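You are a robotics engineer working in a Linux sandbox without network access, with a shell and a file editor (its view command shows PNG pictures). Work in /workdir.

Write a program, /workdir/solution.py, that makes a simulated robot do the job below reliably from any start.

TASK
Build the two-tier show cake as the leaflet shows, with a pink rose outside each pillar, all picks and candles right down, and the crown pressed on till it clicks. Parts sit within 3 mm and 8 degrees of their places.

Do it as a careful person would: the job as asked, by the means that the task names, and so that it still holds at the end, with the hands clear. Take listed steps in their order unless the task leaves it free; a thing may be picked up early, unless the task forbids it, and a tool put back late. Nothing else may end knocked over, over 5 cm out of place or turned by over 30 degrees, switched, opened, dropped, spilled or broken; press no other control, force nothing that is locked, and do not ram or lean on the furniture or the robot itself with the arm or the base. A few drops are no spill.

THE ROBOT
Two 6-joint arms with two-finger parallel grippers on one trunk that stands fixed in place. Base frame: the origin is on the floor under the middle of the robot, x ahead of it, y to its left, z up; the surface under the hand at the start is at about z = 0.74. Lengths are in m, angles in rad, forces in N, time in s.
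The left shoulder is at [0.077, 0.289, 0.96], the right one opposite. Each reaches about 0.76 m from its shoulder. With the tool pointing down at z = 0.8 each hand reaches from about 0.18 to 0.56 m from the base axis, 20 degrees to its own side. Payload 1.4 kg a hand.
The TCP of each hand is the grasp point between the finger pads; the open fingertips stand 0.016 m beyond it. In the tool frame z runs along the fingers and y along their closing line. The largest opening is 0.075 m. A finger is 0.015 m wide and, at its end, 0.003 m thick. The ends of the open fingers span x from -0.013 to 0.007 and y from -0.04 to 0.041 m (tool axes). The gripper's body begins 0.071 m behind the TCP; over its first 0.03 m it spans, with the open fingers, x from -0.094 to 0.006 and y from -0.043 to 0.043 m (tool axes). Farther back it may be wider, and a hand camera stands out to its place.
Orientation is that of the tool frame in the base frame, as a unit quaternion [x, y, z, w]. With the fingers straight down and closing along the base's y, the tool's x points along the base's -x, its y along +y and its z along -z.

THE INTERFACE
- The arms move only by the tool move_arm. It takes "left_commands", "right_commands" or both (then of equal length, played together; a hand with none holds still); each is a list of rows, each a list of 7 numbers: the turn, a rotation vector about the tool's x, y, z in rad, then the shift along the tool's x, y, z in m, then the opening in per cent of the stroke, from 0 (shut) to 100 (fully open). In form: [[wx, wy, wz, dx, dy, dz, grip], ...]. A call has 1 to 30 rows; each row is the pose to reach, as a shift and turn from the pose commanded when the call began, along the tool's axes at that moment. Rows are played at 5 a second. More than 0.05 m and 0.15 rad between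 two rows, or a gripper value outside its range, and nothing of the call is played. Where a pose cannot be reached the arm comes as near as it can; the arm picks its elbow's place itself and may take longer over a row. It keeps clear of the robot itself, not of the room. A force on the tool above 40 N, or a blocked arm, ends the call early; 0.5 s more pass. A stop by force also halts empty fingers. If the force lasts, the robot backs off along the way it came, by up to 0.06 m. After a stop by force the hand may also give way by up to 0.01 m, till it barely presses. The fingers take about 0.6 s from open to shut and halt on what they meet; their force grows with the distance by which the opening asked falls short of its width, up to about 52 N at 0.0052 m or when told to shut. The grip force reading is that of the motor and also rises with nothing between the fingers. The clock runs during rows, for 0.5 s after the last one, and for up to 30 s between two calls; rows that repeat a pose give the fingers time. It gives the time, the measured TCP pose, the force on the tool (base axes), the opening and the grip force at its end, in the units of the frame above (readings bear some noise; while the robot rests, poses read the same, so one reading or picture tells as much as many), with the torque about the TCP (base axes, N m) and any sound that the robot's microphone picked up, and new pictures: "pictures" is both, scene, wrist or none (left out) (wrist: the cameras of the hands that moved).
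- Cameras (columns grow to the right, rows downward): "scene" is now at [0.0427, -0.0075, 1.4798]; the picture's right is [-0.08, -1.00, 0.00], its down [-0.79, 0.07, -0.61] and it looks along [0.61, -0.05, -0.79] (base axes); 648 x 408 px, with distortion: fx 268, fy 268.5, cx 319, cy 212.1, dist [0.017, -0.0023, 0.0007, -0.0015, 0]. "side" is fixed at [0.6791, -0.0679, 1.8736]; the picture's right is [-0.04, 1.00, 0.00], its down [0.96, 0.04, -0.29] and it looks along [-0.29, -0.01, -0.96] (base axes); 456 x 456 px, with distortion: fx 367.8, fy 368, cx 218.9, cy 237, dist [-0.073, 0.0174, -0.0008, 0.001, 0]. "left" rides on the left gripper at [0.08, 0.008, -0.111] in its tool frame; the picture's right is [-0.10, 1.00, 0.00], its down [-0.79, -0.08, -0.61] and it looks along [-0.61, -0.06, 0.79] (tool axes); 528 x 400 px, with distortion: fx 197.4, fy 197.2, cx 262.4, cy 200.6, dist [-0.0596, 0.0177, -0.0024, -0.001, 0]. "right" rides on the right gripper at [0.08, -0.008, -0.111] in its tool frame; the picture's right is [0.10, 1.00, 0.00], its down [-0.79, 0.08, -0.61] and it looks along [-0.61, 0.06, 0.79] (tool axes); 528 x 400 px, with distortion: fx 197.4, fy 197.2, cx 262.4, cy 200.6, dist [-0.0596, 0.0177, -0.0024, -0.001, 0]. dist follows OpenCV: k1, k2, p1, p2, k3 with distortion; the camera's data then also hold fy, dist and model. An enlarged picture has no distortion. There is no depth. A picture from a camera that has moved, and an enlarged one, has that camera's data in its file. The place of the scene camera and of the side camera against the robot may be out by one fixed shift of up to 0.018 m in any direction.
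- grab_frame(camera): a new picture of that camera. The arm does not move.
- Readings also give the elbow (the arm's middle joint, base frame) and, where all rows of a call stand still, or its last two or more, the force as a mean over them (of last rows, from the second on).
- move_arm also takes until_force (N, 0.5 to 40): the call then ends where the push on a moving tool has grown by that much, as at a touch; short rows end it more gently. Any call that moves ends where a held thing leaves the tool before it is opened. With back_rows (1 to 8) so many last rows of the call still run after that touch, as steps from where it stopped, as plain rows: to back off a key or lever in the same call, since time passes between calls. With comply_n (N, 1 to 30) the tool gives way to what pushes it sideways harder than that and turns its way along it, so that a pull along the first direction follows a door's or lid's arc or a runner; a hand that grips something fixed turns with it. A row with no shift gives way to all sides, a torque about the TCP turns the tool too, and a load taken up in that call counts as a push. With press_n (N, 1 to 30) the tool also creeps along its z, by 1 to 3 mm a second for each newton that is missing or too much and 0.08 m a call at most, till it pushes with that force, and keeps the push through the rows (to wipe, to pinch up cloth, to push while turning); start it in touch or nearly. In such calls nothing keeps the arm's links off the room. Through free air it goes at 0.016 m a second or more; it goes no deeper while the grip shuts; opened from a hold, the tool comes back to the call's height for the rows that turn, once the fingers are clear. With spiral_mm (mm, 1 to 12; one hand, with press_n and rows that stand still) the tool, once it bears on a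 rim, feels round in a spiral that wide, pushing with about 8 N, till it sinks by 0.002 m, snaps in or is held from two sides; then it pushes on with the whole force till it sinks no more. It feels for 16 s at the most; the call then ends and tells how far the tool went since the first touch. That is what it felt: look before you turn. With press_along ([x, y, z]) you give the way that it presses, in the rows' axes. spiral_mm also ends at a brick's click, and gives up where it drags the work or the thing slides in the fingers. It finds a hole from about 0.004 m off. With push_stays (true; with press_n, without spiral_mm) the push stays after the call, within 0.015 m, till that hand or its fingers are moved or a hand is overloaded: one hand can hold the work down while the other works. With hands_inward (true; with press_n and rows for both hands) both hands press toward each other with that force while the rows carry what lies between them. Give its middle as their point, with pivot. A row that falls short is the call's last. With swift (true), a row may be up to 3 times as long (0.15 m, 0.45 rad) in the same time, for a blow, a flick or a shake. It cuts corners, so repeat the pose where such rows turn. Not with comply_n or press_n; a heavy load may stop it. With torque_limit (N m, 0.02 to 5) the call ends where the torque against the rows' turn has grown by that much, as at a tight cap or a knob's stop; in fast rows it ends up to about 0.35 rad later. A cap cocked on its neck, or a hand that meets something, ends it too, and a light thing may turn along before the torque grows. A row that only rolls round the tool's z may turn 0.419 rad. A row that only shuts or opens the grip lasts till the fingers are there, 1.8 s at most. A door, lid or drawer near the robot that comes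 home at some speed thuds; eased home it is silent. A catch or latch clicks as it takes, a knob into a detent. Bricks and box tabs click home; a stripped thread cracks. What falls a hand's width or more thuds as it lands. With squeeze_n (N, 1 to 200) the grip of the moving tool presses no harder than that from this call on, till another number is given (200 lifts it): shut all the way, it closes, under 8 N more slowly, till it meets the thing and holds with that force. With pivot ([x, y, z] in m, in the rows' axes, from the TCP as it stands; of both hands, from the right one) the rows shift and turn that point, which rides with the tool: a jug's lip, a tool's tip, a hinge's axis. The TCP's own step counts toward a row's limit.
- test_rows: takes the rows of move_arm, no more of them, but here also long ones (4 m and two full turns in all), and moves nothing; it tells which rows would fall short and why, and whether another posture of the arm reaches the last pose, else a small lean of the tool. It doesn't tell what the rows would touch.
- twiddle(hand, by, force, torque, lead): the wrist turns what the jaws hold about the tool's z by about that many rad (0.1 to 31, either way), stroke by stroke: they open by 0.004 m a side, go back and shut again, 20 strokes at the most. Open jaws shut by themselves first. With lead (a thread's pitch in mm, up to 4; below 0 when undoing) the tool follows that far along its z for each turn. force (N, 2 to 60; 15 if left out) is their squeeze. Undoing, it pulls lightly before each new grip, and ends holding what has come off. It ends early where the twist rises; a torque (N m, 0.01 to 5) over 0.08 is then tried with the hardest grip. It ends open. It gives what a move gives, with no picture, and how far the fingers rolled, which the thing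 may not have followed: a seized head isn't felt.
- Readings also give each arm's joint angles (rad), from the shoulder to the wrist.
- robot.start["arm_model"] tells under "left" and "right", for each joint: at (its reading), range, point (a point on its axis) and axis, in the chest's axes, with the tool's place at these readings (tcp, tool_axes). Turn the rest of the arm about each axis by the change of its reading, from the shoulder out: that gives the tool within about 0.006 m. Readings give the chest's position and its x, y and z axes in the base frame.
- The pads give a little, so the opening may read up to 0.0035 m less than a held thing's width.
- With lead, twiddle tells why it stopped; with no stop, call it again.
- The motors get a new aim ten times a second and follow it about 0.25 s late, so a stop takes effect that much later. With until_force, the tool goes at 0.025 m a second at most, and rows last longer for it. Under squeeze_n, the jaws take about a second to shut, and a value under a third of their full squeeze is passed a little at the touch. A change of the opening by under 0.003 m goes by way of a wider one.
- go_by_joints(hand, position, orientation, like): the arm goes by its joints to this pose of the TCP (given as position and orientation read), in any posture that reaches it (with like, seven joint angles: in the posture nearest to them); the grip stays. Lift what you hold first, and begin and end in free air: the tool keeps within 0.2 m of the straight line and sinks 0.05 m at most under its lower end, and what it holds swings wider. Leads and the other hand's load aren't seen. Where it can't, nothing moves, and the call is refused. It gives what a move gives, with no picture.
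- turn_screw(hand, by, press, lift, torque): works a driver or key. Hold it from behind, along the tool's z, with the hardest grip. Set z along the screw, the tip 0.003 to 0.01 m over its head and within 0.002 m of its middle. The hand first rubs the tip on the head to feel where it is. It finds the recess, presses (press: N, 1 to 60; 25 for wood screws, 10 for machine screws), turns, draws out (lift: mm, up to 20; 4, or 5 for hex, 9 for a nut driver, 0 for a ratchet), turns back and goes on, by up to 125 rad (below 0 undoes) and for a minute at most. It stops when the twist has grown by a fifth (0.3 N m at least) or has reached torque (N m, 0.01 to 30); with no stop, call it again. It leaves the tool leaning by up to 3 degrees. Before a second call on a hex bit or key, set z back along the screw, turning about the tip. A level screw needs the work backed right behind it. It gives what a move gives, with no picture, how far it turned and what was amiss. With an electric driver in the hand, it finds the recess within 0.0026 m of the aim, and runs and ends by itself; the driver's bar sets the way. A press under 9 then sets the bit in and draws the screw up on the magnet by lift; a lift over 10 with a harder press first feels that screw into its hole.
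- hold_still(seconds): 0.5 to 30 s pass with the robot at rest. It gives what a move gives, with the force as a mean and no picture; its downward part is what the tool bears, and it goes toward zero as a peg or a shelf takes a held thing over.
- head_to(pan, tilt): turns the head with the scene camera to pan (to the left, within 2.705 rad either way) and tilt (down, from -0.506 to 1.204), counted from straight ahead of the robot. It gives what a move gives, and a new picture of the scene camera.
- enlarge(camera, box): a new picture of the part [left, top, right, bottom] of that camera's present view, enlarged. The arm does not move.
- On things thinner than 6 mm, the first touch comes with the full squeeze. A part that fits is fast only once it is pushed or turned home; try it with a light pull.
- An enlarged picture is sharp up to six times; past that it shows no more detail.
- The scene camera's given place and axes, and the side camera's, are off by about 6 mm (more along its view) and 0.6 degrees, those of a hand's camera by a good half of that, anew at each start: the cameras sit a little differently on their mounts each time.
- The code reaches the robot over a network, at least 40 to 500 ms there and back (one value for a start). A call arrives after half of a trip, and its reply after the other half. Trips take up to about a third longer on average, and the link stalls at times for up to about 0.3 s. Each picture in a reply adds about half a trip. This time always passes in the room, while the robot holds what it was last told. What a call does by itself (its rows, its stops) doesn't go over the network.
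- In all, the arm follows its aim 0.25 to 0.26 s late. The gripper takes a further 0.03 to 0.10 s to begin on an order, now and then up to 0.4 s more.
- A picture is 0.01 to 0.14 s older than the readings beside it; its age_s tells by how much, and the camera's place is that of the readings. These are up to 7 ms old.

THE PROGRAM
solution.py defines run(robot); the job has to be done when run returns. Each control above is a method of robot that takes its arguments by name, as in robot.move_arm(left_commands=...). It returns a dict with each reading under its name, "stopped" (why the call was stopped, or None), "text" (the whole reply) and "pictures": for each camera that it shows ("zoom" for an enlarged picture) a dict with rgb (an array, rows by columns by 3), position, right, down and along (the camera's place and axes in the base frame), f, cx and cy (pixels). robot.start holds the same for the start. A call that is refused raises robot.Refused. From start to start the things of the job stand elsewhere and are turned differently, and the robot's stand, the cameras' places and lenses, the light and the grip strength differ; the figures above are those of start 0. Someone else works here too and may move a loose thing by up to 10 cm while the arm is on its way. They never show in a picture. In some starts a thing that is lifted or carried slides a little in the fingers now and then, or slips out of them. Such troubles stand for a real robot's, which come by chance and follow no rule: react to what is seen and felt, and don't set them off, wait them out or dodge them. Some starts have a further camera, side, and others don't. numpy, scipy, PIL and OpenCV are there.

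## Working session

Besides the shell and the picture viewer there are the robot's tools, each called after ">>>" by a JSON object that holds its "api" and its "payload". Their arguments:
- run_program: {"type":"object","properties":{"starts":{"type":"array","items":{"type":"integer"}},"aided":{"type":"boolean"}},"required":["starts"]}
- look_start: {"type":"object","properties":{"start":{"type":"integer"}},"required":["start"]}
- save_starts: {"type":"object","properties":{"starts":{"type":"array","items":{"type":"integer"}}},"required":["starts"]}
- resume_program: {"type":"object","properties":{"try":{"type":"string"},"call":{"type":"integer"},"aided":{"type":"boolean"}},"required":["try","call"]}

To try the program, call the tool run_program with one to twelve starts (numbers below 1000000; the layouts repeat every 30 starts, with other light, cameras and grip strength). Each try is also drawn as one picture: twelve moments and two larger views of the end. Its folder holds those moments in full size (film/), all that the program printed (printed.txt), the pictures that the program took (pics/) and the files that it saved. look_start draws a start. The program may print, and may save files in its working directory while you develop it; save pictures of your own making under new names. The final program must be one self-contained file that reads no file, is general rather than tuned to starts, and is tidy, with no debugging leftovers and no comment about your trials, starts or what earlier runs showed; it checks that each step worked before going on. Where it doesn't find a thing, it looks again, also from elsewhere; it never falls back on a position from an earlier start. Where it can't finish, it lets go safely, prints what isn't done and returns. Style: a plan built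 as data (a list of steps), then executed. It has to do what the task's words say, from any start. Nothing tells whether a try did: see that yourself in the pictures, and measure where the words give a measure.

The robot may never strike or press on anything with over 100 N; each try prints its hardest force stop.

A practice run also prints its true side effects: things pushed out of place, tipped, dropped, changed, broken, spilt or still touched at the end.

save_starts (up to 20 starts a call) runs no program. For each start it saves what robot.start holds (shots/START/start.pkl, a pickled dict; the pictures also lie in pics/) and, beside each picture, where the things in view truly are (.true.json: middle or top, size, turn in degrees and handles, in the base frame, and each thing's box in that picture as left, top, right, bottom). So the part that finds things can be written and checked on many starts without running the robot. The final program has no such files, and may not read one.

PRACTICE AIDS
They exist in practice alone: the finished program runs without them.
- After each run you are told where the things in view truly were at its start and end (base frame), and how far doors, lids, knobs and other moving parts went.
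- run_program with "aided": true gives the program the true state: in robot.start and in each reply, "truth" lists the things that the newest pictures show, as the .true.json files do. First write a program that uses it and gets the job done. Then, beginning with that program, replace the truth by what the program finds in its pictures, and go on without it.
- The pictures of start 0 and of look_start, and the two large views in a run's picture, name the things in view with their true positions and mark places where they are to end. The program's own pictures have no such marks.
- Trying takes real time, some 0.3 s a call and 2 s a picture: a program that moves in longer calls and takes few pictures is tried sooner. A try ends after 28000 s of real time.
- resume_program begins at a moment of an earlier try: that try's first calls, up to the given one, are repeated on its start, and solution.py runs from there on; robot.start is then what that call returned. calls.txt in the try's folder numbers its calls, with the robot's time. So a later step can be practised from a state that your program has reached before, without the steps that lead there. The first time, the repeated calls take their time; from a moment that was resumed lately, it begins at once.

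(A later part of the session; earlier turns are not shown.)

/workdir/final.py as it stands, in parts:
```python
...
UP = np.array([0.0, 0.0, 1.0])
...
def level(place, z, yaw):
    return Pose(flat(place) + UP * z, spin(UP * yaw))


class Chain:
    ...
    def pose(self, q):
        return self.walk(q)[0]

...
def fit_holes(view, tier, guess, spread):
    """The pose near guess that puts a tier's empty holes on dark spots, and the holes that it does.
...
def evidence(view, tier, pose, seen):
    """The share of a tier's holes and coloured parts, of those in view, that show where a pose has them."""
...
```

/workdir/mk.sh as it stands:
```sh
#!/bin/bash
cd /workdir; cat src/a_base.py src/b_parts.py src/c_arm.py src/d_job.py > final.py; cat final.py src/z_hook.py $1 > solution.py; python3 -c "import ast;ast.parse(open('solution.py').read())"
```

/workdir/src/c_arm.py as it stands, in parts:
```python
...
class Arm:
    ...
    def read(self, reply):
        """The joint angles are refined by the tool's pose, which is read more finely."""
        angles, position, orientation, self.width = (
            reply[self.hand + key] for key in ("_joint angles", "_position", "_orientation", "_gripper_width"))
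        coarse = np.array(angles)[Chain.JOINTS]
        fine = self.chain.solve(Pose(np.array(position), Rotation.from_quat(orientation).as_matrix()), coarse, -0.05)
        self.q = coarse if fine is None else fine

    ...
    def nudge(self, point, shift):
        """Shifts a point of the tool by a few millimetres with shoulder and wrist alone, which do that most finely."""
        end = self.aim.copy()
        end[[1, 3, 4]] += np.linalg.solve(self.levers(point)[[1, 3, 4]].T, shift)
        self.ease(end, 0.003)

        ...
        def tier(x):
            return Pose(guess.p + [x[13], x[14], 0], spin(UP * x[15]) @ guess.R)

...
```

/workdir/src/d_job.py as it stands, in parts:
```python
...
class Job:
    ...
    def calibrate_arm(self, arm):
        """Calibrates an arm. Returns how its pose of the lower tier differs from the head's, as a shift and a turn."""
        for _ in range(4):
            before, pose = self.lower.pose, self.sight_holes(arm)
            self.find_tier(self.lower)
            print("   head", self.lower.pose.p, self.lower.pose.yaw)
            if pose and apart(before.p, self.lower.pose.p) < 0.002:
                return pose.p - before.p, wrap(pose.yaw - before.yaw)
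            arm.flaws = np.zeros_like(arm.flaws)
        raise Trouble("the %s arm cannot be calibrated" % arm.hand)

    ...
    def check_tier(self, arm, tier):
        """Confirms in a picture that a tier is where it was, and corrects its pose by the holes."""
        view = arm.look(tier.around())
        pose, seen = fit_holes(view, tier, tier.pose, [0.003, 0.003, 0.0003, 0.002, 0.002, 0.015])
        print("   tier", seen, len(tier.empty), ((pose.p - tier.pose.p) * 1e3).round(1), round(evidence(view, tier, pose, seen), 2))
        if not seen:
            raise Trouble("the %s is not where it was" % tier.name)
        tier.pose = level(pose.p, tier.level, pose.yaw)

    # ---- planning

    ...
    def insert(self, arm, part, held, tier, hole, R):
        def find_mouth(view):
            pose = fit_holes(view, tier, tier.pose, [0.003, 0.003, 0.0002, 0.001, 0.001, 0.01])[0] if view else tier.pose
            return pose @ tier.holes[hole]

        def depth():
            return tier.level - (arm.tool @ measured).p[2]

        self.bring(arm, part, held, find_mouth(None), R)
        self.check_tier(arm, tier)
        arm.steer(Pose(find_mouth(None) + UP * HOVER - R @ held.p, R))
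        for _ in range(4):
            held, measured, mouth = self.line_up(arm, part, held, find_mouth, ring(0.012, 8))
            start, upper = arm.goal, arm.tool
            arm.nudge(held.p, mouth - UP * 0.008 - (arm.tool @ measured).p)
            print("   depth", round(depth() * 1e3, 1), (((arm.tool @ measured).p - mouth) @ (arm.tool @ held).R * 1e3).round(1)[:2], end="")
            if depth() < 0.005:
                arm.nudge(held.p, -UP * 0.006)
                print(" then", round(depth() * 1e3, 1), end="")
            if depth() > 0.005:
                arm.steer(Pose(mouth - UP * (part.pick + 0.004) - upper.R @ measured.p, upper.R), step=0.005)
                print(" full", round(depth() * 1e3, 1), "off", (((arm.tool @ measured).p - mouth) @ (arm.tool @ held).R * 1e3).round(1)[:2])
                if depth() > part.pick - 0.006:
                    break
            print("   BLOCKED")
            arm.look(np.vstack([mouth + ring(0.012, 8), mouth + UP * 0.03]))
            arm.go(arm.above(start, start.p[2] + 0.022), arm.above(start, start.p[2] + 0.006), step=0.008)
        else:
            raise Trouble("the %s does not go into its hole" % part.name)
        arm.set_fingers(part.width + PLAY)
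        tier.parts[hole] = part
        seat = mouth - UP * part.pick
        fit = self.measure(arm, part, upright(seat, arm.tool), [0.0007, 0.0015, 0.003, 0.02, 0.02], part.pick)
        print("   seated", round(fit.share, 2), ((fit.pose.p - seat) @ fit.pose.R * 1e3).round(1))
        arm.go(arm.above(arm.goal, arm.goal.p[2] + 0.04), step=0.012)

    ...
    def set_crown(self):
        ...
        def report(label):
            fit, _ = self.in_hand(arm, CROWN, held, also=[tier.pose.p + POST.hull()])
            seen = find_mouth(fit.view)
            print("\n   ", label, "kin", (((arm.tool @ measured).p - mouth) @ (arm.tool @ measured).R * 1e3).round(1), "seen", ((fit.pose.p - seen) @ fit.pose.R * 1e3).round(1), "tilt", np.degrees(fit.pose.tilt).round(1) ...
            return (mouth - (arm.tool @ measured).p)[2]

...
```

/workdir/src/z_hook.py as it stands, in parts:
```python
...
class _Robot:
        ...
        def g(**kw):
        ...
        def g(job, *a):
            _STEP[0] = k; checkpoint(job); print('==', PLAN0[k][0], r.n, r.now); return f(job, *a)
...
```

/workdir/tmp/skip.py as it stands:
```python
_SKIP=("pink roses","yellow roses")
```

View /workdir/tmp/a.png

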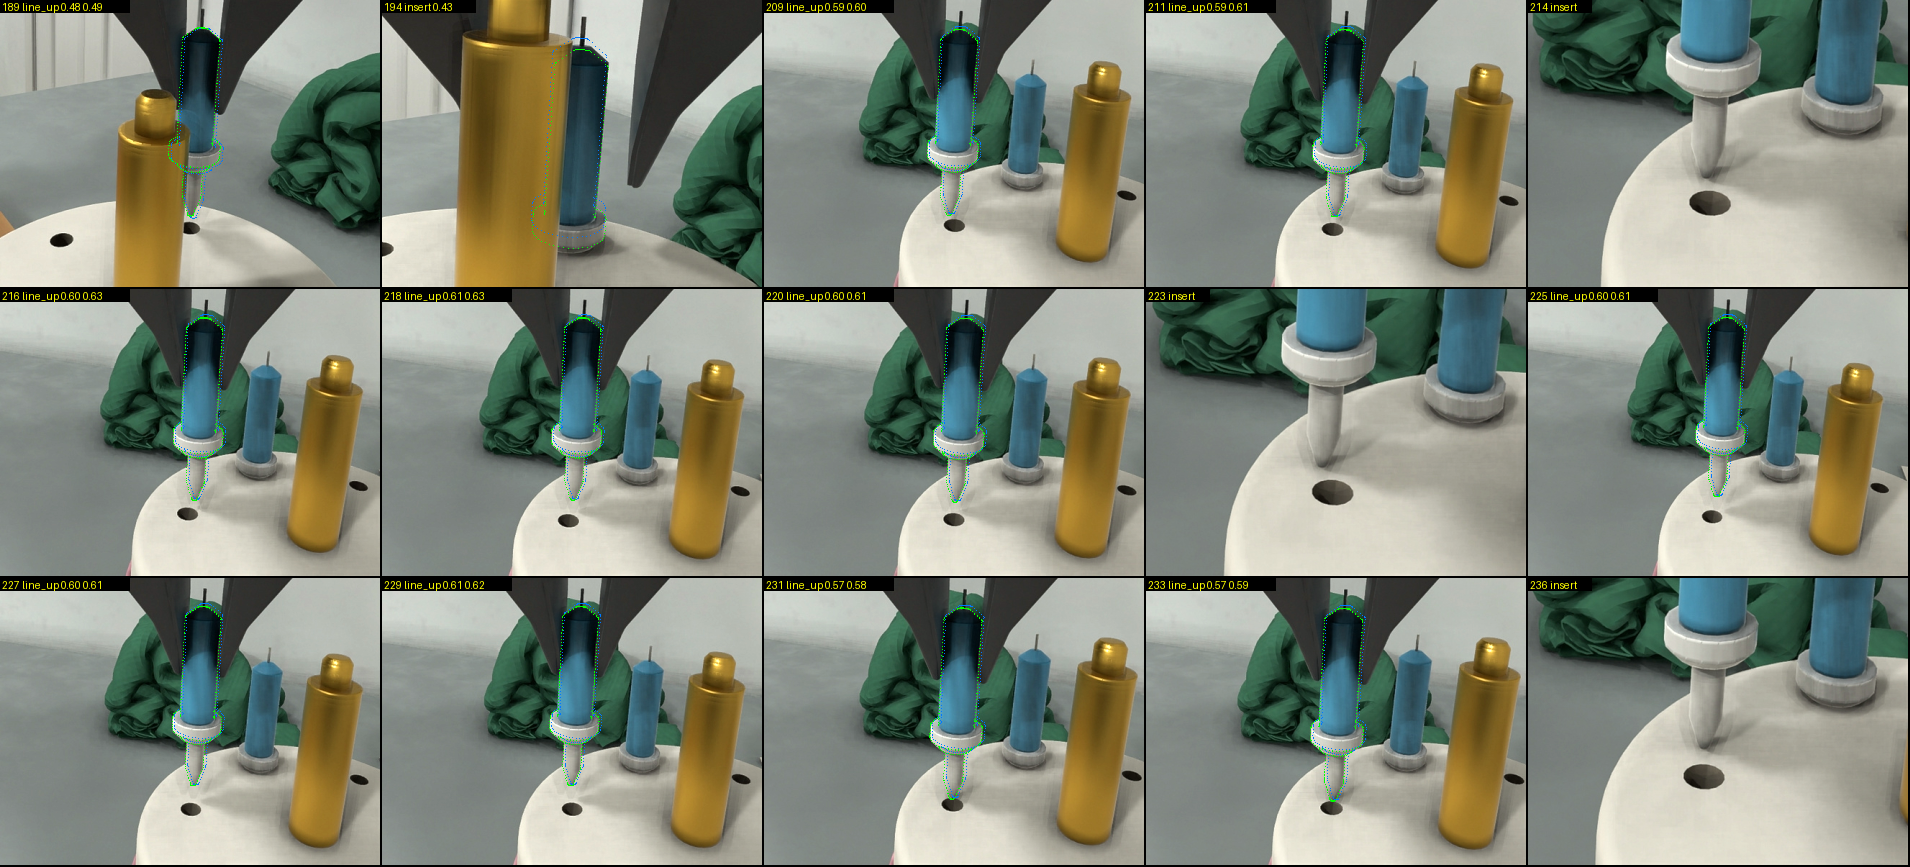

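```bash
cd /workdir; python3 - <<'E'
p='src/d_job.py'; s=open(p).read()
s=s.replace("fit_holes(view, tier, tier.pose, [0.003, 0.003, 0.0003, 0.002, 0.002, 0.015])","fit_holes(view, tier, tier.pose, [0.004, 0.004, 0.001, 0.006, 0.006, 0.015])")
s=s.replace('''        tier.pose = level(pose.p, tier.level, pose.yaw)

    # ---- planning''','''        tier.pose = level(pose.p, pose.p[2], pose.yaw)

    # ---- planning''')
s=s.replace("return tier.level - (arm.tool @ measured).p[2]","return (mouth - (arm.tool @ measured).p)[2]")
s=s.replace("[0.003, 0.003, 0.0002, 0.001, 0.001, 0.01])[0] if view","[0.003, 0.003, 0.00005, 0.001, 0.001, 0.005])[0] if view")
s=s.replace('''            print("   BLOCKED")
''','''            print("   BLOCKED")
            if -0.005 < touch < 0.001:
                tier.pose += -UP * touch
''')
s=s.replace('''            if depth() < 0.005:
                arm.nudge(held.p, -UP * 0.006)
''','''            touch = depth()
            if depth() < 0.005:
                arm.nudge(held.p, -UP * 0.006)
''')
s=s.replace("for _ in range(4):\n            held, measured, mouth = self.line_up","for _ in range(7):\n            held, measured, mouth = self.line_up")
s=s.replace("evidence(view, tier, pose, seen), 2))","evidence(view, tier, pose, seen), 2), pose.p[2].round(4))")
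open(p,'w').write(s)
E
./mk.sh tmp/skip.py; cat > tmp/g.sh <<'E'
#!/bin/bash
# g.sh RUN pattern : grep all starts of a run
for d in /workdir/runs/$1*; do echo "## $(basename $d)"; grep -E "$2" $d/printed.txt | cut -c1-${3:-150}; done
E
chmod +x tmp/g.sh
```

```text
(no output)
```

>>> {"api": "run_program", "payload": {"starts": [0,1,13]}}

```text
start 0: the program ran to its end; ended at 683 s after 406 calls; force stops 0; side effects: none; picture: runs/021_start0/film.png
truly, at the start (base frame, m): lower cake tier middle [0.486, -0.009, 0.773], turned -91.0 degrees; pink sugar rose middle [0.358, 0.32, 0.774], turned -82.0 degrees; yellow sugar rose middle [0.367, 0.262, 0.774], turned -82.0 degrees; yellow sugar rose middle [0.375, 0.205, 0.774], turned -82.0 degrees; pink sugar rose middle [0.416, 0.328, 0.774], turned -82.0 degrees; yellow sugar rose middle [0.424, 0.27, 0.774], turned -82.0 degrees; yellow sugar rose middle [0.432, 0.213, 0.774], turned -82.0 degrees; pink sugar rose middle [0.473, 0.336, 0.774], turned -82.0 degrees; yellow sugar rose middle [0.481, 0.279, 0.774], turned -82.0 degrees; yellow sugar rose middle [0.49, 0.221, 0.774], turned -82.0 degrees; cake pillar middle [0.531, 0.344, 0.785], turned -82.0 degrees; cake pillar middle [0.539, 0.287, 0.785], turned -82.0 degrees; cake pillar middle [0.547, 0.229, 0.785], turned -82.0 degrees; upper cake tier middle [0.51, -0.355, 0.804], turned -100.0 degrees; blue cake candle middle [0.364, -0.263, 0.778], turned -100.0 degrees; blue cake candle middle [0.357, -0.307, 0.778], turned -100.0 degrees
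truly, at the end (base frame, m): lower cake tier middle [0.486, -0.009, 0.773], turned -91.0 degrees; pink sugar rose middle [0.358, 0.32, 0.774], turned -82.0 degrees; yellow sugar rose middle [0.367, 0.262, 0.774], turned -82.0 degrees; yellow sugar rose middle [0.375, 0.205, 0.774], turned -82.0 degrees; pink sugar rose middle [0.416, 0.328, 0.774], turned -82.0 degrees; yellow sugar rose middle [0.424, 0.27, 0.774], turned -82.0 degrees; yellow sugar rose middle [0.432, 0.213, 0.774], turned -82.0 degrees; pink sugar rose middle [0.473, 0.336, 0.774], turned -82.0 degrees; yellow sugar rose middle [0.481, 0.279, 0.774], turned -82.0 degrees; yellow sugar rose middle [0.49, 0.221, 0.774], turned -82.0 degrees; cake pillar middle [0.466, 0.028, 0.815], turned -105.0 degrees; cake pillar middle [0.465, -0.045, 0.815], turned -103.0 degrees; cake pillar middle [0.529, -0.009, 0.815], turned -101.0 degrees; upper cake tier middle [0.612, 0.194, 0.786], turned -27.0 degrees; blue cake candle middle [0.5, 0.138, 0.748], turned 133.0 degrees; blue cake candle middle [0.693, 0.135, 0.748], turned 18.0 degrees
  -0.1 -6.3]
   held 0.54 0.56 moved [ 0.5  0.1 -0.1] [-0.5  0.6] post 0.4 [ 0.2 -0.4 -0.1] 
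    down kin [-3.2 -0.3 -4.7] seen [-3.5 -0.4 -5. ] tilt 4.9 [-1.9, -0.9, 0.4] 387
   !! 388 637.4 None ['heard: snap']
   held 0.55 0.56 moved [ 0.5  0.1 -0.1] [-0.5  0.5] post 0.41 [ 0.4 -1.   0. ] 
    3 kin [-1.9 -0.4 -5.8] seen [-2.4 -0.  -6.2] tilt 4.9 [4.8, 3.6, 4.1] 389
   held 0.55 0.57 moved [ 0.6  0.1 -0.1] [-0.5  0.2] post 0.39 [ 0.7 -0.   0. ] 
    6 kin [-1.3  0.7 -6.7] seen [-2.   0.1 -7.2] tilt 4.7 [0.1, 0.5, 6.1] 391
   held 0.55 0.55 moved [ 0.6  0.  -0. ] [-0.5 -0.1] post 0.36 [0.2 0.5 0. ] 
    9 kin [-1.9  1.2 -7.8] seen [-2.2  0.1 -8.1] tilt 4.7 [0.8, 0.7, 10.0] 393
   held 0.56 0.56 moved [0.5 0.  0. ] [-0.5 -0.3] post 0.38 [0.2 1.1 0. ] 
    12 kin [-2.5  1.8 -8.6] seen [-2.9 -0.  -8.9] tilt 4.6 [0.8, -0.5, 12.5] 395
   held 0.56 0.57 moved [0.6 0.1 0. ] [-0.4 -0.6] post 0.36 [-0.3  1.4  0. ] 
    16 kin [ -3.8   1.8 -10.3] seen [ -3.7  -0.1 -10.5] tilt 4.9 [-1.8, -1.2, 14.6] 397
   held 0.54 0.56 moved [0.8 0.1 0.1] [-0.3 -1. ] post 0.37 [-0.8  1.6 -0. ] 
    20 kin [ -5.    2.1 -11.7] seen [ -4.3  -0.2 -11.7] tilt 4.9 [-2.1, -2.0, 18.4] 399
   held 0.54 0.58 moved [0.7 0.1 0.2] [-0.2 -1.3] post 0.32 [-1.5  2.2 -0.1] 
    25 kin [ -6.3   2.3 -14.8] seen [ -5.3  -0.6 -14.5] tilt 5.3 [-4.8, -2.9, 21.3] 401
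   held 0.52 0.58 moved [0.9 0.1 0.3] [-0.1 -1.5] post 0.25 [-0.7  3.6 -0. ] 
    30 kin [ -6.    3.4 -20.9] seen [ -5.9  -0.9 -20.6] tilt 5.8 [-4.5, -5.5, 26.3] 403
   !! 405 682.6 None ['heard: thud, thud, thud']
   held 0.1 0.12 moved [ 0.2 -0.1  0.1] [0.  0.1] Traceback (most recent call last):
  File "solution.py", line 1393, in run
    try: _run(r)
         ~~~~^^^
  File "solution.py", line 1321, in run
    step(job, *arguments)
    ~~~~^^^^^^^^^^^^^^^^^
  File "solution.py", line 1385, in g
    _STEP[0] = k; checkpoint(job); print('==', PLAN0[k][0], r.n, r.now); return f(job, *a)
                                                                                ~^^^^^^^^^
  File "solution.py", line 1299, in set_crown
    report("free")
    ~~~~~~^^^^^^^^
  File "solution.py", line 1271, in report
    fit, _ = self.in_hand(arm, CROWN, held, also=[tier.pose.p + POST.hull()])
             ~~~~~~~~~~~~^^^^^^^^^^^^^^^^^^^^^^^^^^^^^^^^^^^^^^^^^^^^^^^^^^^^
  File "solution.py", line 1058, in in_hand
    raise Trouble("the %s is not to be seen in the fingers" % part.name)
<run_path>.Trouble: the crown is not to be seen in the fingers

cpu 167

start 1: the program ran to its end; ended at 769 s after 429 calls; force stops 0; side effects: cake crown is still touched; picture: runs/021_start1/film.png
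truly, at the start (base frame, m): lower cake tier middle [0.482, 0.009, 0.773], turned -85.0 degrees; pink sugar rose middle [0.359, 0.334, 0.774], turned -89.0 degrees; yellow sugar rose middle [0.36, 0.276, 0.774], turned -89.0 degrees; yellow sugar rose middle [0.362, 0.218, 0.774], turned -89.0 degrees; pink sugar rose middle [0.417, 0.336, 0.774], turned -89.0 degrees; yellow sugar rose middle [0.418, 0.278, 0.774], turned -89.0 degrees; yellow sugar rose middle [0.42, 0.22, 0.774], turned -89.0 degrees; pink sugar rose middle [0.475, 0.337, 0.774], turned -89.0 degrees; yellow sugar rose middle [0.476, 0.279, 0.774], turned -89.0 degrees; yellow sugar rose middle [0.478, 0.221, 0.774], turned -89.0 degrees; cake pillar middle [0.533, 0.338, 0.785], turned -89.0 degrees; cake pillar middle [0.534, 0.28, 0.785], turned -89.0 degrees; cake pillar middle [0.536, 0.222, 0.785], turned -89.0 degrees; upper cake tier middle [0.506, -0.264, 0.804], turned -65.0 degrees; blue cake candle middle [0.334, -0.271, 0.778], turned -65.0 degrees; blue cake candle middle [0.352, -0.311, 0.778], turned -65.0 degrees
truly, at the end (base frame, m): lower cake tier middle [0.483, 0.009, 0.773], turned -85.0 degrees; pink sugar rose middle [0.359, 0.334, 0.774], turned -89.0 degrees; yellow sugar rose middle [0.36, 0.276, 0.774], turned -89.0 degrees; yellow sugar rose middle [0.362, 0.218, 0.774], turned -89.0 degrees; pink sugar rose middle [0.417, 0.336, 0.774], turned -89.0 degrees; yellow sugar rose middle [0.418, 0.278, 0.774], turned -89.0 degrees; yellow sugar rose middle [0.42, 0.22, 0.774], turned -89.0 degrees; pink sugar rose middle [0.475, 0.337, 0.774], turned -89.0 degrees; yellow sugar rose middle [0.476, 0.279, 0.774], turned -89.0 degrees; yellow sugar rose middle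 [0.478, 0.221, 0.774], turned -89.0 degrees; cake pillar middle [0.459, 0.043, 0.815], turned -98.0 degrees; cake pillar middle [0.466, -0.029, 0.815], turned -106.0 degrees; cake pillar middle [0.525, 0.013, 0.815], turned -101.0 degrees; upper cake tier middle [0.485, 0.01, 0.9], turned -85.0 degrees; blue cake candle middle [0.453, -0.012, 0.911], turned -34.0 degrees; blue cake candle middle [0.489, -0.029, 0.911], turned -32.0 degrees
-0.1] 
    3 kin [-4.  -0.  -6.6] seen [-4.5 -0.2 -7.2] tilt 3.5 [-0.7, 0.0, 2.1] 416
   held 0.51 0.54 moved [ 1.2  0.2 -0.2] [-0.7  0.1] post 0.41 [-0.2  0.3 -0. ] 
    6 kin [-4.4  0.6 -7.2] seen [-4.5 -0.3 -7.8] tilt 3.1 [1.1, 1.3, 6.9] 418
   held 0.52 0.54 moved [ 1.2  0.2 -0.2] [-0.6 -0.2] post 0.4 [-0.5  0.5 -0. ] 
    9 kin [-5.1  0.7 -8.1] seen [-5.1 -0.3 -8.6] tilt 2.8 [0.5, 0.4, 9.6] 420
   held 0.53 0.55 moved [ 1.3  0.2 -0.2] [-0.6 -0.4] post 0.39 [-0.7  1.  -0. ] 
    12 kin [-5.5  1.2 -9. ] seen [-5.1 -0.4 -9.5] tilt 2.9 [1.3, -0.8, 14.0] 422
   held 0.53 0.56 moved [ 1.3  0.2 -0.2] [-0.5 -0.5] post 0.4 [-0.9  0.1  0.3] 
    16 kin [ -7.1   0.1 -10. ] seen [ -6.5  -0.6 -10.7] tilt 3.2 [-0.4, 0.2, 15.0] 424
   held 0.53 0.55 moved [ 1.4  0.2 -0.2] [-0.6 -0.8] post 0.38 [-2.4  0.1 -0.3] 
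    20 kin [ -8.    0.1 -11.6] seen [ -6.   -0.5 -11.7] tilt 3.2 [0.0, 0.1, 19.9] 426
   held 0.54 0.58 moved [ 1.4  0.2 -0.1] [-0.6 -1.1] post 0.32 [-1.4  0.3 -0.3] 
    25 kin [ -8.9  -0.1 -15.4] seen [ -8.1  -0.9 -15.3] tilt 3.6 [-2.1, -1.5, 24.2] 428
   !! 429 769.3 stopped in row 4 (right hand): the arm was blocked; the commanded pose is now the measured one ['stops so far: 1', 'stopped in row 4 (right hand): the arm was blocked; the commanded pose is now the measured one']
Traceback (most recent call last):
  File "solution.py", line 1393, in run
    try: _run(r)
         ~~~~^^^
  File "solution.py", line 1321, in run
    step(job, *arguments)
    ~~~~^^^^^^^^^^^^^^^^^
  File "solution.py", line 1385, in g
    _STEP[0] = k; checkpoint(job); print('==', PLAN0[k][0], r.n, r.now); return f(job, *a)
                                                                                ~^^^^^^^^^
  File "solution.py", line 1294, in set_crown
    arm.press(held.p, force)
    ~~~~~~~~~^^^^^^^^^^^^^^^
  File "solution.py", line 719, in press
    self.ease(self.q + self.levers(point) @ (-force * UP) / STIFFNESS, 0.012)
    ~~~~~~~~~^^^^^^^^^^^^^^^^^^^^^^^^^^^^^^^^^^^^^^^^^^^^^^^^^^^^^^^^^^^^^^^^
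  File "solution.py", line 709, in ease
    self.play([self.aim + (end - self.aim) * share for share in np.arange(1, count + 1) / count] + [end])
    ~~~~~~~~~^^^^^^^^^^^^^^^^^^^^^^^^^^^^^^^^^^^^^^^^^^^^^^^^^^^^^^^^^^^^^^^^^^^^^^^^^^^^^^^^^^^^^^^^^^^^
  File "solution.py", line 657, in play
    raise Stopped(reply["stopped"] or "a place is out of reach")
<run_path>.Stopped: stopped in row 4 (right hand): the arm was blocked; the commanded pose is now the measured one

cpu 166

start 13: the program ran to its end; ended at 794 s after 464 calls; force stops 0; side effects: cake crown is still touched; picture: runs/021_start13/film.png
truly, at the start (base frame, m): lower cake tier middle [0.51, 0.012, 0.773], turned -86.0 degrees; pink sugar rose middle [0.362, 0.336, 0.774], turned -90.0 degrees; yellow sugar rose middle [0.363, 0.278, 0.774], turned -90.0 degrees; yellow sugar rose middle [0.363, 0.22, 0.774], turned -90.0 degrees; pink sugar rose middle [0.42, 0.337, 0.774], turned -90.0 degrees; yellow sugar rose middle [0.421, 0.279, 0.774], turned -90.0 degrees; yellow sugar rose middle [0.421, 0.221, 0.774], turned -90.0 degrees; pink sugar rose middle [0.478, 0.337, 0.774], turned -90.0 degrees; yellow sugar rose middle [0.479, 0.279, 0.774], turned -90.0 degrees; yellow sugar rose middle [0.479, 0.221, 0.774], turned -90.0 degrees; cake pillar middle [0.536, 0.337, 0.785], turned -90.0 degrees; cake pillar middle [0.537, 0.279, 0.785], turned -90.0 degrees; cake pillar middle [0.537, 0.221, 0.785], turned -90.0 degrees; upper cake tier middle [0.527, -0.351, 0.804], turned -106.0 degrees; blue cake candle middle [0.392, -0.244, 0.778], turned -106.0 degrees; blue cake candle middle [0.38, -0.286, 0.778], turned -106.0 degrees
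truly, at the end (base frame, m): lower cake tier middle [0.51, 0.012, 0.773], turned -86.0 degrees; pink sugar rose middle [0.362, 0.336, 0.774], turned -90.0 degrees; yellow sugar rose middle [0.363, 0.278, 0.774], turned -90.0 degrees; yellow sugar rose middle [0.363, 0.22, 0.774], turned -90.0 degrees; pink sugar rose middle [0.42, 0.337, 0.774], turned -90.0 degrees; yellow sugar rose middle [0.421, 0.279, 0.774], turned -90.0 degrees; yellow sugar rose middle [0.421, 0.221, 0.774], turned -90.0 degrees; pink sugar rose middle [0.478, 0.337, 0.774], turned -90.0 degrees; yellow sugar rose middle [0.479, 0.279, 0.774], turned -90.0 degrees; yellow sugar rose middle [0.479, 0.221, 0.774], turned -90.0 degrees; cake pillar middle [0.492, -0.026, 0.815], turned -111.0 degrees; cake pillar middle [0.487, 0.047, 0.815], turned -99.0 degrees; cake pillar middle [0.553, 0.015, 0.815], turned -91.0 degrees; upper cake tier middle [0.512, 0.012, 0.9], turned -86.0 degrees; blue cake candle middle [0.476, 0.03, 0.91], turned -77.0 degrees; blue cake candle middle [0.515, -0.027, 0.91], turned -77.0 degrees
held 0.52 0.53 moved [ 0.4  0.5 -0.1] [-0.7  0.3] post 0.64 [-0.5 -1.3 -0.2] 
    down kin [ 3.7 -0.7  1.9] seen [ 3.7 -0.4  1.9] tilt 2.2 [4.9, 3.9, 4.1] 435
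   held 0.52 0.54 moved [ 0.5  0.5 -0.1] [-0.7  0.4] post 0.64 [-0.8 -1.4 -0.6] 
    touch kin [ 3.5 -0.8  1.4] seen [ 3.7 -0.4  1.8] tilt 2.3 [2.0, 1.1, 2.9] 437
   held 0.52 0.54 moved [ 0.6  0.6 -0.1] [-0.6  0.4] post 0.66 [ 0.1 -0.2 -0.1] tilt 3.1 err [-3.2  0.6 -3.5]
   held 0.54 0.56 moved [ 0.6  0.6 -0.1] [-0.6  0.4] post 0.73 [-0.3  0.1 -0.6] tilt 3.0 err [ -1.5   0.9 -10.1]
   held 0.55 0.57 moved [ 0.8  0.6 -0.2] [-0.7  0.4] post 0.62 [ 0.3 -0.5 -0.2] tilt 3.8 err [ 1.3 -0.1 -4.2]
   held 0.54 0.56 moved [ 0.7  0.6 -0.2] [-0.6  0.4] post 0.66 [-0.3 -0.8 -0.5] tilt 3.8 err [ 0.4 -0.1 -5.6]
   held 0.54 0.55 moved [ 0.7  0.6 -0.1] [-0.6  0.4] post 0.57 [-0.2 -0.4 -0.5] 
    down kin [-2.2  0.7  0.9] seen [-2.3  0.2  1. ] tilt 4.1 [-3.2, -1.4, 0.9] 447
   held 0.53 0.55 moved [ 0.5  0.6 -0.1] [-0.6  0.5] post 0.58 [-0.5 -1.4 -0.4] 
    touch kin [-2.6 -0.1  0.8] seen [-2.5  0.4  0.8] tilt 4.4 [0.4, 0.1, 3.0] 449
   held 0.52 0.54 moved [ 0.6  0.6 -0.1] [-0.6  0.5] post 0.65 [ 0.2 -0.6 -0.2] tilt 4.4 err [ 6.4  0.3 -5.3]
   held 0.54 0.55 moved [ 0.8  0.6 -0.2] [-0.6  0.5] post 0.72 [-0.1 -1.2 -0.4] tilt 0.4 err [ 0.5 -1.  -9.2]
   held 0.53 0.54 moved [ 0.5  0.6 -0.1] [-0.6  0.5] post 0.72 [ 0.1 -1.4 -0.1] tilt 0.2 err [-0.1 -0.8 -7.1]
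   held 0.51 0.54 moved [ 0.4  0.5 -0. ] [-0.6  0.5] post 0.72 [ 0.1 -1.4 -0.2] tilt 0.3 err [ 0.4 -0.4 -7.4]
   held 0.53 0.55 moved [ 0.6  0.6 -0.1] [-0.7  0.5] post 0.64 [-0.5 -1.  -0.6] tilt 0.6 err [-0.9  0.  -4.6]
   held 0.52 0.53 moved [ 0.5  0.6 -0.1] [-0.6  0.5] post 0.66 [-0.6 -0.7 -0.7] 
    down kin [6.1 0.1 1.6] seen [ 6.1 -0.1  1.7] tilt 0.7 [-1.2, -0.6, 1.6] 461
   held 0.51 0.53 moved [ 0.5  0.6 -0.1] [-0.7  0.6] post 0.65 [-1.  -0.2 -0.8] 
    touch kin [5.8 0.6 1.3] seen [ 6.3 -0.2  1.5] tilt 0.8 [-1.8, -0.9, 0.9] 463
Traceback (most recent call last):
  File "solution.py", line 1393, in run
    try: _run(r)
         ~~~~^^^
  File "solution.py", line 1321, in run
    step(job, *arguments)
    ~~~~^^^^^^^^^^^^^^^^^
  File "solution.py", line 1385, in g
    _STEP[0] = k; checkpoint(job); print('==', PLAN0[k][0], r.n, r.now); return f(job, *a)
                                                                                ~^^^^^^^^^
  File "solution.py", line 1290, in set_crown
    raise Trouble("no entry")
<run_path>.Trouble: no entry

cpu 185
```

```bash
cd /workdir; tmp/g.sh 021 '^candle|depth|BLOCK|tier \[|!!' | cut -c1-110; for s in 0 1 13; do echo "#### $s"; sed -n '/^crown/,$p' runs/021_start$s/printed.txt | sed 's/held.*\] \(post\)/\1/' | grep -vE '^ +post [0-9.]+ \[[^]]*\] $' | head -36 | cut -c1-130; done
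```

```text
## 021_start0
   tier [0, 1, 3, 4, 5, 6, 7] 12 [ 0.4 -0.7 -0.7] 1.0 0.8053
   depth 9.9 [-1.2  0.2] full 28.2 off [ 0.4 -0.5]
   tier [0, 2, 3, 5, 7, 8, 11] 11 [0.  0.1 1. ] 0.78 0.8063
   depth 7.3 [0.3 0. ] full 28.0 off [ 0.8 -0.4]
   tier [2, 3, 5, 6, 7, 8, 9, 10, 11] 10 [-0.2  0.6 -0.6] 0.9 0.8057
   depth 8.5 [-0.4  1.5] full 28.3 off [1.1 0.6]
candle 2 [ 0.4073 -0.2734  0.748 ] t 258.3 166
   tier [0, 1, 2, 3, 4, 5] 6 [-1.6  4.1  0.4] 1.0 0.8984
   depth 8.6 [-1.   0.3] full 18.3 off [ 0.4 -0. ]
candle 3 [ 0.4002 -0.3165  0.748 ] t 291.1 186
   tier [0, 1, 3, 4, 5] 5 [ 2.1 -4.1  0.8] 1.0 0.8992
   depth 5.4 [-0.5 -0.9] full 17.6 off [1.1 0.7]
candle 1 [ 0.3931 -0.3601  0.748 ] t 337.4 220
   tier [0, 1, 4, 5] 4 [-2.6  4.3 -1.3] 0.83 0.8979
   depth -0.4 [ 1.6 -0.9] then -0.4   BLOCKED
   depth -0.1 [ 2.  -0.6] then 0.1   BLOCKED
   depth 5.8 [-0.2 -0.1] full 18.2 off [ 0.3 -0.4]
candle 4 [ 0.3602 -0.2654  0.748 ] t 389.3 257
   tier [0, 4, 5] 3 [ 1.6 -0.7  0. ] 0.83 0.8985
   depth 4.9 [-0.7  0.4] then 10.4 full 17.5 off [-0.2  0.5]
candle 0 [ 0.353  -0.3088  0.748 ] t 433.4 289
   tier [0, 5] 2 [-0.4 -0.4 -0.2] 1.0 0.8983
   depth 5.4 [-0.8  0.3] full 17.9 off [-0.7  0.4]
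candle 5 [ 0.3453 -0.3518  0.748 ] t 468.4 311
   tier [5] 1 [ 0.6 -0.5  0. ] 0.83 0.8983
   depth 6.3 [-1.  -0.1] full 17.5 off [-0.7 -0.6]
   !! 388 637.4 None ['heard: snap']
   !! 405 682.6 None ['heard: thud, thud, thud']
## 021_start1
   tier [0, 1, 3, 4, 5, 6, 7] 12 [ 0.4 -1.  -0.7] 1.0 0.8053
   depth 6.9 [-0.1  0.1] full 28.3 off [0.5 0.8]
   tier [0, 2, 3, 5, 6, 7, 11] 11 [-0.2  0.1  0.4] 0.88 0.8058
   depth 7.3 [-0.4  1.1] full 27.6 off [-0.1  1.4]
   tier [2, 3, 6, 7, 8, 9, 10, 11] 10 [-0.4 -0.1 -0. ] 0.8 0.8057
   depth 7.7 [-0.6  0.3] full 27.9 off [1.1 0.3]
candle 2 [ 0.4204 -0.3264  0.748 ] t 283.9 168
   tier [1, 3, 4] 6 [-1.   1.9  1. ] 0.75 0.899
   depth 0.1 [2.4 1.2] then 0.8   BLOCKED
   depth 8.6 [1. 1.] full 18.8 off [ 2.7 -0.1]
candle 3 [ 0.4007 -0.2872  0.748 ] t 333.5 199
   tier [0, 3, 4, 5] 5 [ 2.6 -1.7 -0.3] 0.8 0.8986
   depth -0.2 [2.7 0.5] then 0.5   BLOCKED
   depth 0.1 [2.6 2.1] then 0.9   BLOCKED
   depth 0.0 [2.7 1.1] then 0.9   BLOCKED
   depth 1.7 [-0.   0.3] then 8.3 full 18.0 off [2.  2.8]
candle 1 [ 0.3811 -0.2478  0.748 ] t 407.7 250
   tier [0, 1, 4, 5] 4 [-4.3  2.8 -0.9] 0.83 0.8979
   depth 0.5 [ 3.2 -0.5] then 0.4   BLOCKED
   depth 3.7 [-0.5  0. ] then 10.5 full 17.1 off [ 1.5 -0.2]
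candle 4 [ 0.3773 -0.3478  0.748 ] t 459.4 283
   tier [0, 4, 5] 3 [ 2.  -0.4  0.8] 1.0 0.8982
   depth 4.3 [-0.8 -0.9] then 13.2 full 17.1 off [0.5 0.3]
candle 0 [ 0.3577 -0.3085  0.748 ] t 501.7 309
   tier [0, 5] 2 [0.8 0.5 0. ] 1.0 0.8982
   depth 5.6 [-1.2 -1.2] full 17.7 off [-0.4 -0.1]
candle 5 [ 0.3382 -0.2694  0.748 ] t 542.6 333
   tier [5] 1 [ 0.9 -1.3 -0. ] 0.83 0.8982
   depth 5.5 [-0.5  0.2] full 17.4 off [-0.3  0.2]
   !! 415 731.6 None ['heard: snap']
   !! 429 769.3 stopped in row 4 (right hand): the arm was blocked; the commanded pose is now the measured one
## 021_start13
   tier [0, 1, 3, 4, 5, 6, 7] 12 [ 0.3 -0.4 -0.4] 1.0 0.8056
   depth 6.5 [-0.5  0. ] full 28.4 off [1.1 0.3]
   tier [0, 2, 3, 5, 7, 8, 11] 11 [0.2 0.1 0.4] 0.78 0.806
   depth 3.4 [0.3 0.1] then 9.9 full 28.3 off [-0.1  0.5]
   tier [2, 3, 6, 7, 8, 9, 10, 11] 10 [-0.9 -0.1 -0.3] 0.8 0.8057
   depth 7.5 [0.1 1.5] full 28.2 off [ 0.8 -1.2]
candle 5 [ 0.4362 -0.2661  0.748 ] t 283.2 177
   tier [0, 1, 4] 6 [-2.   3.4 -0. ] 0.75 0.898
   depth 3.6 [-1.1 -1.1] then 12.7 full 17.6 off [2.1 1.1]
candle 0 [ 0.4235 -0.3077  0.748 ] t 327.0 206
   tier [0, 1, 2, 3, 4] 5 [ 1.9 -4.7  0.8] 1.0 0.8987
   depth -0.7 [2.2 0.3] then -0.5   BLOCKED
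   depth 0.1 [1.4 2.2] then 0.6   BLOCKED
   depth -0.5 [1.6 0. ] then 0.1   BLOCKED
   depth 8.1 [-0.1 -0.2] full 17.9 off [2.6 1.6]
candle 4 [ 0.4108 -0.3498  0.748 ] t 402.6 262
   tier [1, 2, 3, 4] 4 [-3.   5.6 -2.6] 0.83 0.8972
   depth 4.3 [0.2 0.1] then 13.5 full 17.5 off [ 1.2 -0.7]
candle 1 [ 0.3905 -0.2521  0.748 ] t 442.6 286
   tier [1, 2, 3] 3 [ 1.5 -1.4  0.9] 0.8 0.8982
   depth -1.3 [ 2.7 -0.1] then -0.9   BLOCKED
   depth 2.2 [ 0.1 -0.3] then 9.4 full 17.7 off [-0.2  0.1]
candle 3 [ 0.378  -0.2939  0.748 ] t 502.0 327
   tier [2, 3] 2 [ 0.5  0.5 -1.8] 0.83 0.8977
   depth 7.1 [-1.1  0.5] full 17.2 off [-0.6  0.6]
candle 2 [ 0.3651 -0.3358  0.748 ] t 543.0 352
   tier [2] 1 [ 0.8 -0.4  0. ] 0.83 0.8977
   depth -0.8 [2.3 0.3] then -0.6   BLOCKED
   depth -0.1 [ 2.9 -0.6] then 0.4   BLOCKED
   depth 6.3 [-1.   0.3] full 17.4 off [-0.7 -0.1]
#### 0
crown t 506.2 335
   plan 0.0 [28.  0.  0.]
   above 0.66 [ 0.358  -0.4025  0.7682] [-2.8 -0.8  1.2]
   at 0.68 [-0.9 -0.6  0.3] z 1.5 err [ -1.5  -2.  -19.5]
   at 0.68 [-0.5 -0.1 -0.1] z 1.4 err [-0.2  1.4 -0.2]
   at 0.69 [-0.1  0.6  0.2] z 1.5 err [-0.1  0.4  0.6]
   width 0.027
   post 0.71 [ 0.9  0.  -0.3]
   post 0.62 [ 0.4 -0.6 -0.1] tilt 1.1 err [ 0.  -1.  -3.6]
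   post 0.63 [ 0.2 -0.4  0. ] tilt 1.2 err [ 0.3  0.6 -3.9]
    down kin [ 0.7 -0.4  1.6] seen [ 1.5 -0.6  1.9] tilt 1.5 [-1.4, -0.6, -0.4] 355
    touch kin [ 0.6 -1.2  0.7] seen [ 1.8 -0.5  1.5] tilt 1.6 [-6.0, -3.5, -1.5] 357
   post 0.68 [ 0.4 -0.4 -0. ] tilt 1.5 err [-0.9  1.  -8.9]
   post 0.66 [ 0.3 -0.4 -0. ] tilt 1.3 err [-0.5  0.2 -8.8]
   post 0.6 [-0.  -0.5 -0.2] tilt 1.8 err [ 0.4  0.2 -5.6]
    down kin [-0.3 -0.   1.4] seen [-0.3 -0.1  1.5] tilt 2.0 [-0.7, -0.7, 1.8] 365
    touch kin [-0.3  0.3  1.4] seen [-0.4 -0.1  1.5] tilt 2.1 [2.0, 1.9, 4.2] 367
   post 0.58 [ 0.6 -0.4  0. ] tilt 2.7 err [ 4.9  0.3 -5.6]
   post 0.69 [-0.3 -0.5 -0.5] tilt 1.4 err [ -2.2   0.  -10.5]
   post 0.62 [ 0.5  0.3 -0.1] tilt 2.1 err [ 1.   0.  -3.9]
   post 0.59 [ 0.2 -0.6 -0.2] tilt 2.3 err [ 0.6 -0.  -4.5]
    down kin [2.9 0.1 1.7] seen [3.4 0.1 1.8] tilt 2.3 [-0.6, -0.5, 1.4] 377
    touch kin [2.9 0.5 1.1] seen [3.8 0.2 1.5] tilt 2.5 [-6.4, -4.7, -0.4] 379
   post 0.62 [ 0.4 -0.5 -0.1] tilt 2.9 err [-3.5 -0.1 -5.9]
   post 0.6 [-0.3 -1.5 -0.5] tilt 3.1 err [-1.3 -0.2 -5.6]
   post 0.6 [-0.2 -0.6 -0.4] tilt 3.7 err [ 0.  -0.1 -6.3]
    down kin [-3.2 -0.3 -4.7] seen [-3.5 -0.4 -5. ] tilt 4.9 [-1.9, -0.9, 0.4] 387
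   !! 388 637.4 None ['heard: snap']
    3 kin [-1.9 -0.4 -5.8] seen [-2.4 -0.  -6.2] tilt 4.9 [4.8, 3.6, 4.1] 389
    6 kin [-1.3  0.7 -6.7] seen [-2.   0.1 -7.2] tilt 4.7 [0.1, 0.5, 6.1] 391
    9 kin [-1.9  1.2 -7.8] seen [-2.2  0.1 -8.1] tilt 4.7 [0.8, 0.7, 10.0] 393
    12 kin [-2.5  1.8 -8.6] seen [-2.9 -0.  -8.9] tilt 4.6 [0.8, -0.5, 12.5] 395
    16 kin [ -3.8   1.8 -10.3] seen [ -3.7  -0.1 -10.5] tilt 4.9 [-1.8, -1.2, 14.6] 397
    20 kin [ -5.    2.1 -11.7] seen [ -4.3  -0.2 -11.7] tilt 4.9 [-2.1, -2.0, 18.4] 399
    25 kin [ -6.3   2.3 -14.8] seen [ -5.3  -0.6 -14.5] tilt 5.3 [-4.8, -2.9, 21.3] 401
    30 kin [ -6.    3.4 -20.9] seen [ -5.9  -0.9 -20.6] tilt 5.8 [-4.5, -5.5, 26.3] 403
#### 1
crown t 585.6 360
   plan 0.1 [32.  0.  0.]
   above 0.64 [ 0.4179 -0.3798  0.768 ] [-0.8 -0.8  1. ]
   at 0.66 [-0.9 -0.5  0.2] z 1.2 err [ -1.3  -1.  -20.4]
   at 0.66 [-0.2  0.1 -0.4] z 0.8 err [-0.3 -0.6  0.4]
   width 0.0269
   post 0.68 [ 2.3  0.3 -0.2]
   post 0.66 [-0.2  0.6 -0.4] tilt 1.6 err [-1.5  0.3 -6.2]
   post 0.64 [-0.2  0.1 -0.4] tilt 1.8 err [-0.3 -0.5 -4.7]
    down kin [1.1 0.6 2.1] seen [1.2 0.4 2.2] tilt 1.7 [0.3, -0.1, 2.7] 378
    touch kin [0.9 0.8 1.7] seen [1.4 0.4 2.1] tilt 1.8 [-0.7, -0.7, 3.2] 380
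   post 0.69 [-0.3  0.1 -0.5] tilt 2.3 err [-0.1 -0.6 -8.5]
   post 0.7 [-0.3 -0.5 -0.5] tilt 2.2 err [-0.4 -0.4 -8.3]
   post 0.65 [-0.2 -0.  -0.6] tilt 2.6 err [-0.6  0.2 -7.1]
   post 0.59 [-0.3 -0.1 -0.5] tilt 3.3 err [ 0.8  0.3 -2.7]
    down kin [-0.4 -0.6  1.6] seen [ 0.2 -0.1  1.9] tilt 2.9 [0.3, 0.4, 2.9] 390
    touch kin [-0.7 -1.1  1.4] seen [-0.9 -0.2  1. ] tilt 2.9 [-0.4, -0.3, 0.8] 392
   post 0.58 [-0.  -0.4 -0.3] tilt 3.9 err [ 4.1  0.5 -2.8]
   post 0.73 [-0.2 -0.7 -0.4] tilt 0.5 err [ 0.6 -1.1 -9.8]
   post 0.73 [-0.3 -1.1 -0.5] tilt 0.3 err [-0.3 -0.8 -9.8]
   post 0.66 [-0.4 -0.2 -0.6] tilt 0.7 err [-0.2  0.6 -5. ]
    down kin [ 4.3 -1.   1.9] seen [ 4.2 -0.7  2.2] tilt 1.0 [1.2, 0.5, 3.5] 402
    touch kin [ 4.2 -0.8  1.7] seen [ 4.6 -0.7  2. ] tilt 1.0 [0.3, 0.2, 2.7] 404
   post 0.63 [-0.4 -0.7 -0.5] tilt 1.7 err [-4.2  1.3 -3. ]
   post 0.67 [-0.4 -0.1 -0.5] tilt 1.7 err [-1.2  0.7 -8.1]
   post 0.66 [-0.7 -0.1 -0.7] tilt 2.1 err [ 0.1  0.4 -7.8]
   post 0.59 [-0.4 -0.3 -0.6] tilt 2.7 err [ 0.9  0.  -4.3]
    down kin [-4.1  0.  -4.9] seen [-4.4 -0.3 -5.4] tilt 3.6 [-0.2, -0.8, 0.8] 414
   !! 415 731.6 None ['heard: snap']
    3 kin [-4.  -0.  -6.6] seen [-4.5 -0.2 -7.2] tilt 3.5 [-0.7, 0.0, 2.1] 416
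    6 kin [-4.4  0.6 -7.2] seen [-4.5 -0.3 -7.8] tilt 3.1 [1.1, 1.3, 6.9] 418
    9 kin [-5.1  0.7 -8.1] seen [-5.1 -0.3 -8.6] tilt 2.8 [0.5, 0.4, 9.6] 420
    12 kin [-5.5  1.2 -9. ] seen [-5.1 -0.4 -9.5] tilt 2.9 [1.3, -0.8, 14.0] 422
    16 kin [ -7.1   0.1 -10. ] seen [ -6.5  -0.6 -10.7] tilt 3.2 [-0.4, 0.2, 15.0] 424
    20 kin [ -8.    0.1 -11.6] seen [ -6.   -0.5 -11.7] tilt 3.2 [0.0, 0.1, 19.9] 426
    25 kin [ -8.9  -0.1 -15.4] seen [ -8.1  -0.9 -15.3] tilt 3.6 [-2.1, -1.5, 24.2] 428
#### 13
crown t 601.2 391
   plan 0.4 [36.  0.  0.]
   above 0.65 [ 0.3712 -0.3857  0.7683] [-2.6  1.4  1.3]
   at 0.69 [-1.   0.9  0.2] z 1.5 err [ -1.4   0.4 -19.1]
   at 0.69 [-0.2  0.1 -0. ] z 1.5 err [ 0.5 -0.5  0.2]
   width 0.0272
   post 0.72 [ 0.5  0.3 -0.3]
   post 0.68 [-0.   0.8 -0.3] tilt 1.0 err [-0.7  0.6 -5. ]
   post 0.66 [ 0.   0.9 -0.2] tilt 0.7 err [-0.6  0.5 -5.2]
   post 0.68 [ 0.1 -0.5 -0.1] tilt 0.9 err [ 0.6  0.1 -7.5]
   post 0.66 [-0.3  0.9 -0.4] tilt 1.0 err [ 0.1 -0.1 -5.2]
    down kin [3.1 0.  1.3] seen [3.3 0.4 1.5] tilt 0.9 [-1.2, -0.6, 0.8] 413
    touch kin [ 2.8 -1.   1.2] seen [3.4 0.5 1.6] tilt 0.9 [1.2, 1.2, 3.8] 415
   post 0.66 [ 0.2  0.6 -0.2] tilt 1.8 err [-1.4 -0.6 -4.9]
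   post 0.68 [-0.2 -0.3 -0.3] tilt 2.1 err [ 0.5 -0.6 -7.6]
   post 0.62 [-0.1 -0.7 -0.4] tilt 2.2 err [ 0.1 -0.6 -2.9]
    down kin [0.5 0.7 1.3] seen [0.9 0.4 1.6] tilt 2.1 [-3.1, -2.1, -0.9] 423
    touch kin [ 0.3 -0.4  1.5] seen [0.6 0.3 1.7] tilt 2.1 [4.7, 4.5, 3.8] 425
   post 0.67 [ 0.4  0.4 -0.1] tilt 2.7 err [ 3.8 -0.2 -6.2]
   post 0.72 [-0.2 -0.3 -0.4] tilt 2.0 err [ 0.4 -0.6 -7.6]
   post 0.68 [-0.1 -0.9 -0.3] tilt 2.0 err [-1.  -0.6 -5.7]
   post 0.64 [-0.4 -1.  -0.3] tilt 2.5 err [ 0.8 -0.3 -3.5]
    down kin [ 3.7 -0.7  1.9] seen [ 3.7 -0.4  1.9] tilt 2.2 [4.9, 3.9, 4.1] 435
    touch kin [ 3.5 -0.8  1.4] seen [ 3.7 -0.4  1.8] tilt 2.3 [2.0, 1.1, 2.9] 437
   post 0.66 [ 0.1 -0.2 -0.1] tilt 3.1 err [-3.2  0.6 -3.5]
   post 0.73 [-0.3  0.1 -0.6] tilt 3.0 err [ -1.5   0.9 -10.1]
   post 0.62 [ 0.3 -0.5 -0.2] tilt 3.8 err [ 1.3 -0.1 -4.2]
   post 0.66 [-0.3 -0.8 -0.5] tilt 3.8 err [ 0.4 -0.1 -5.6]
    down kin [-2.2  0.7  0.9] seen [-2.3  0.2  1. ] tilt 4.1 [-3.2, -1.4, 0.9] 447
    touch kin [-2.6 -0.1  0.8] seen [-2.5  0.4  0.8] tilt 4.4 [0.4, 0.1, 3.0] 449
   post 0.65 [ 0.2 -0.6 -0.2] tilt 4.4 err [ 6.4  0.3 -5.3]
   post 0.72 [-0.1 -1.2 -0.4] tilt 0.4 err [ 0.5 -1.  -9.2]
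   post 0.72 [ 0.1 -1.4 -0.1] tilt 0.2 err [-0.1 -0.8 -7.1]
   post 0.72 [ 0.1 -1.4 -0.2] tilt 0.3 err [ 0.4 -0.4 -7.4]
   post 0.64 [-0.5 -1.  -0.6] tilt 0.6 err [-0.9  0.  -4.6]
    down kin [6.1 0.1 1.6] seen [ 6.1 -0.1  1.7] tilt 0.7 [-1.2, -0.6, 1.6] 461
```

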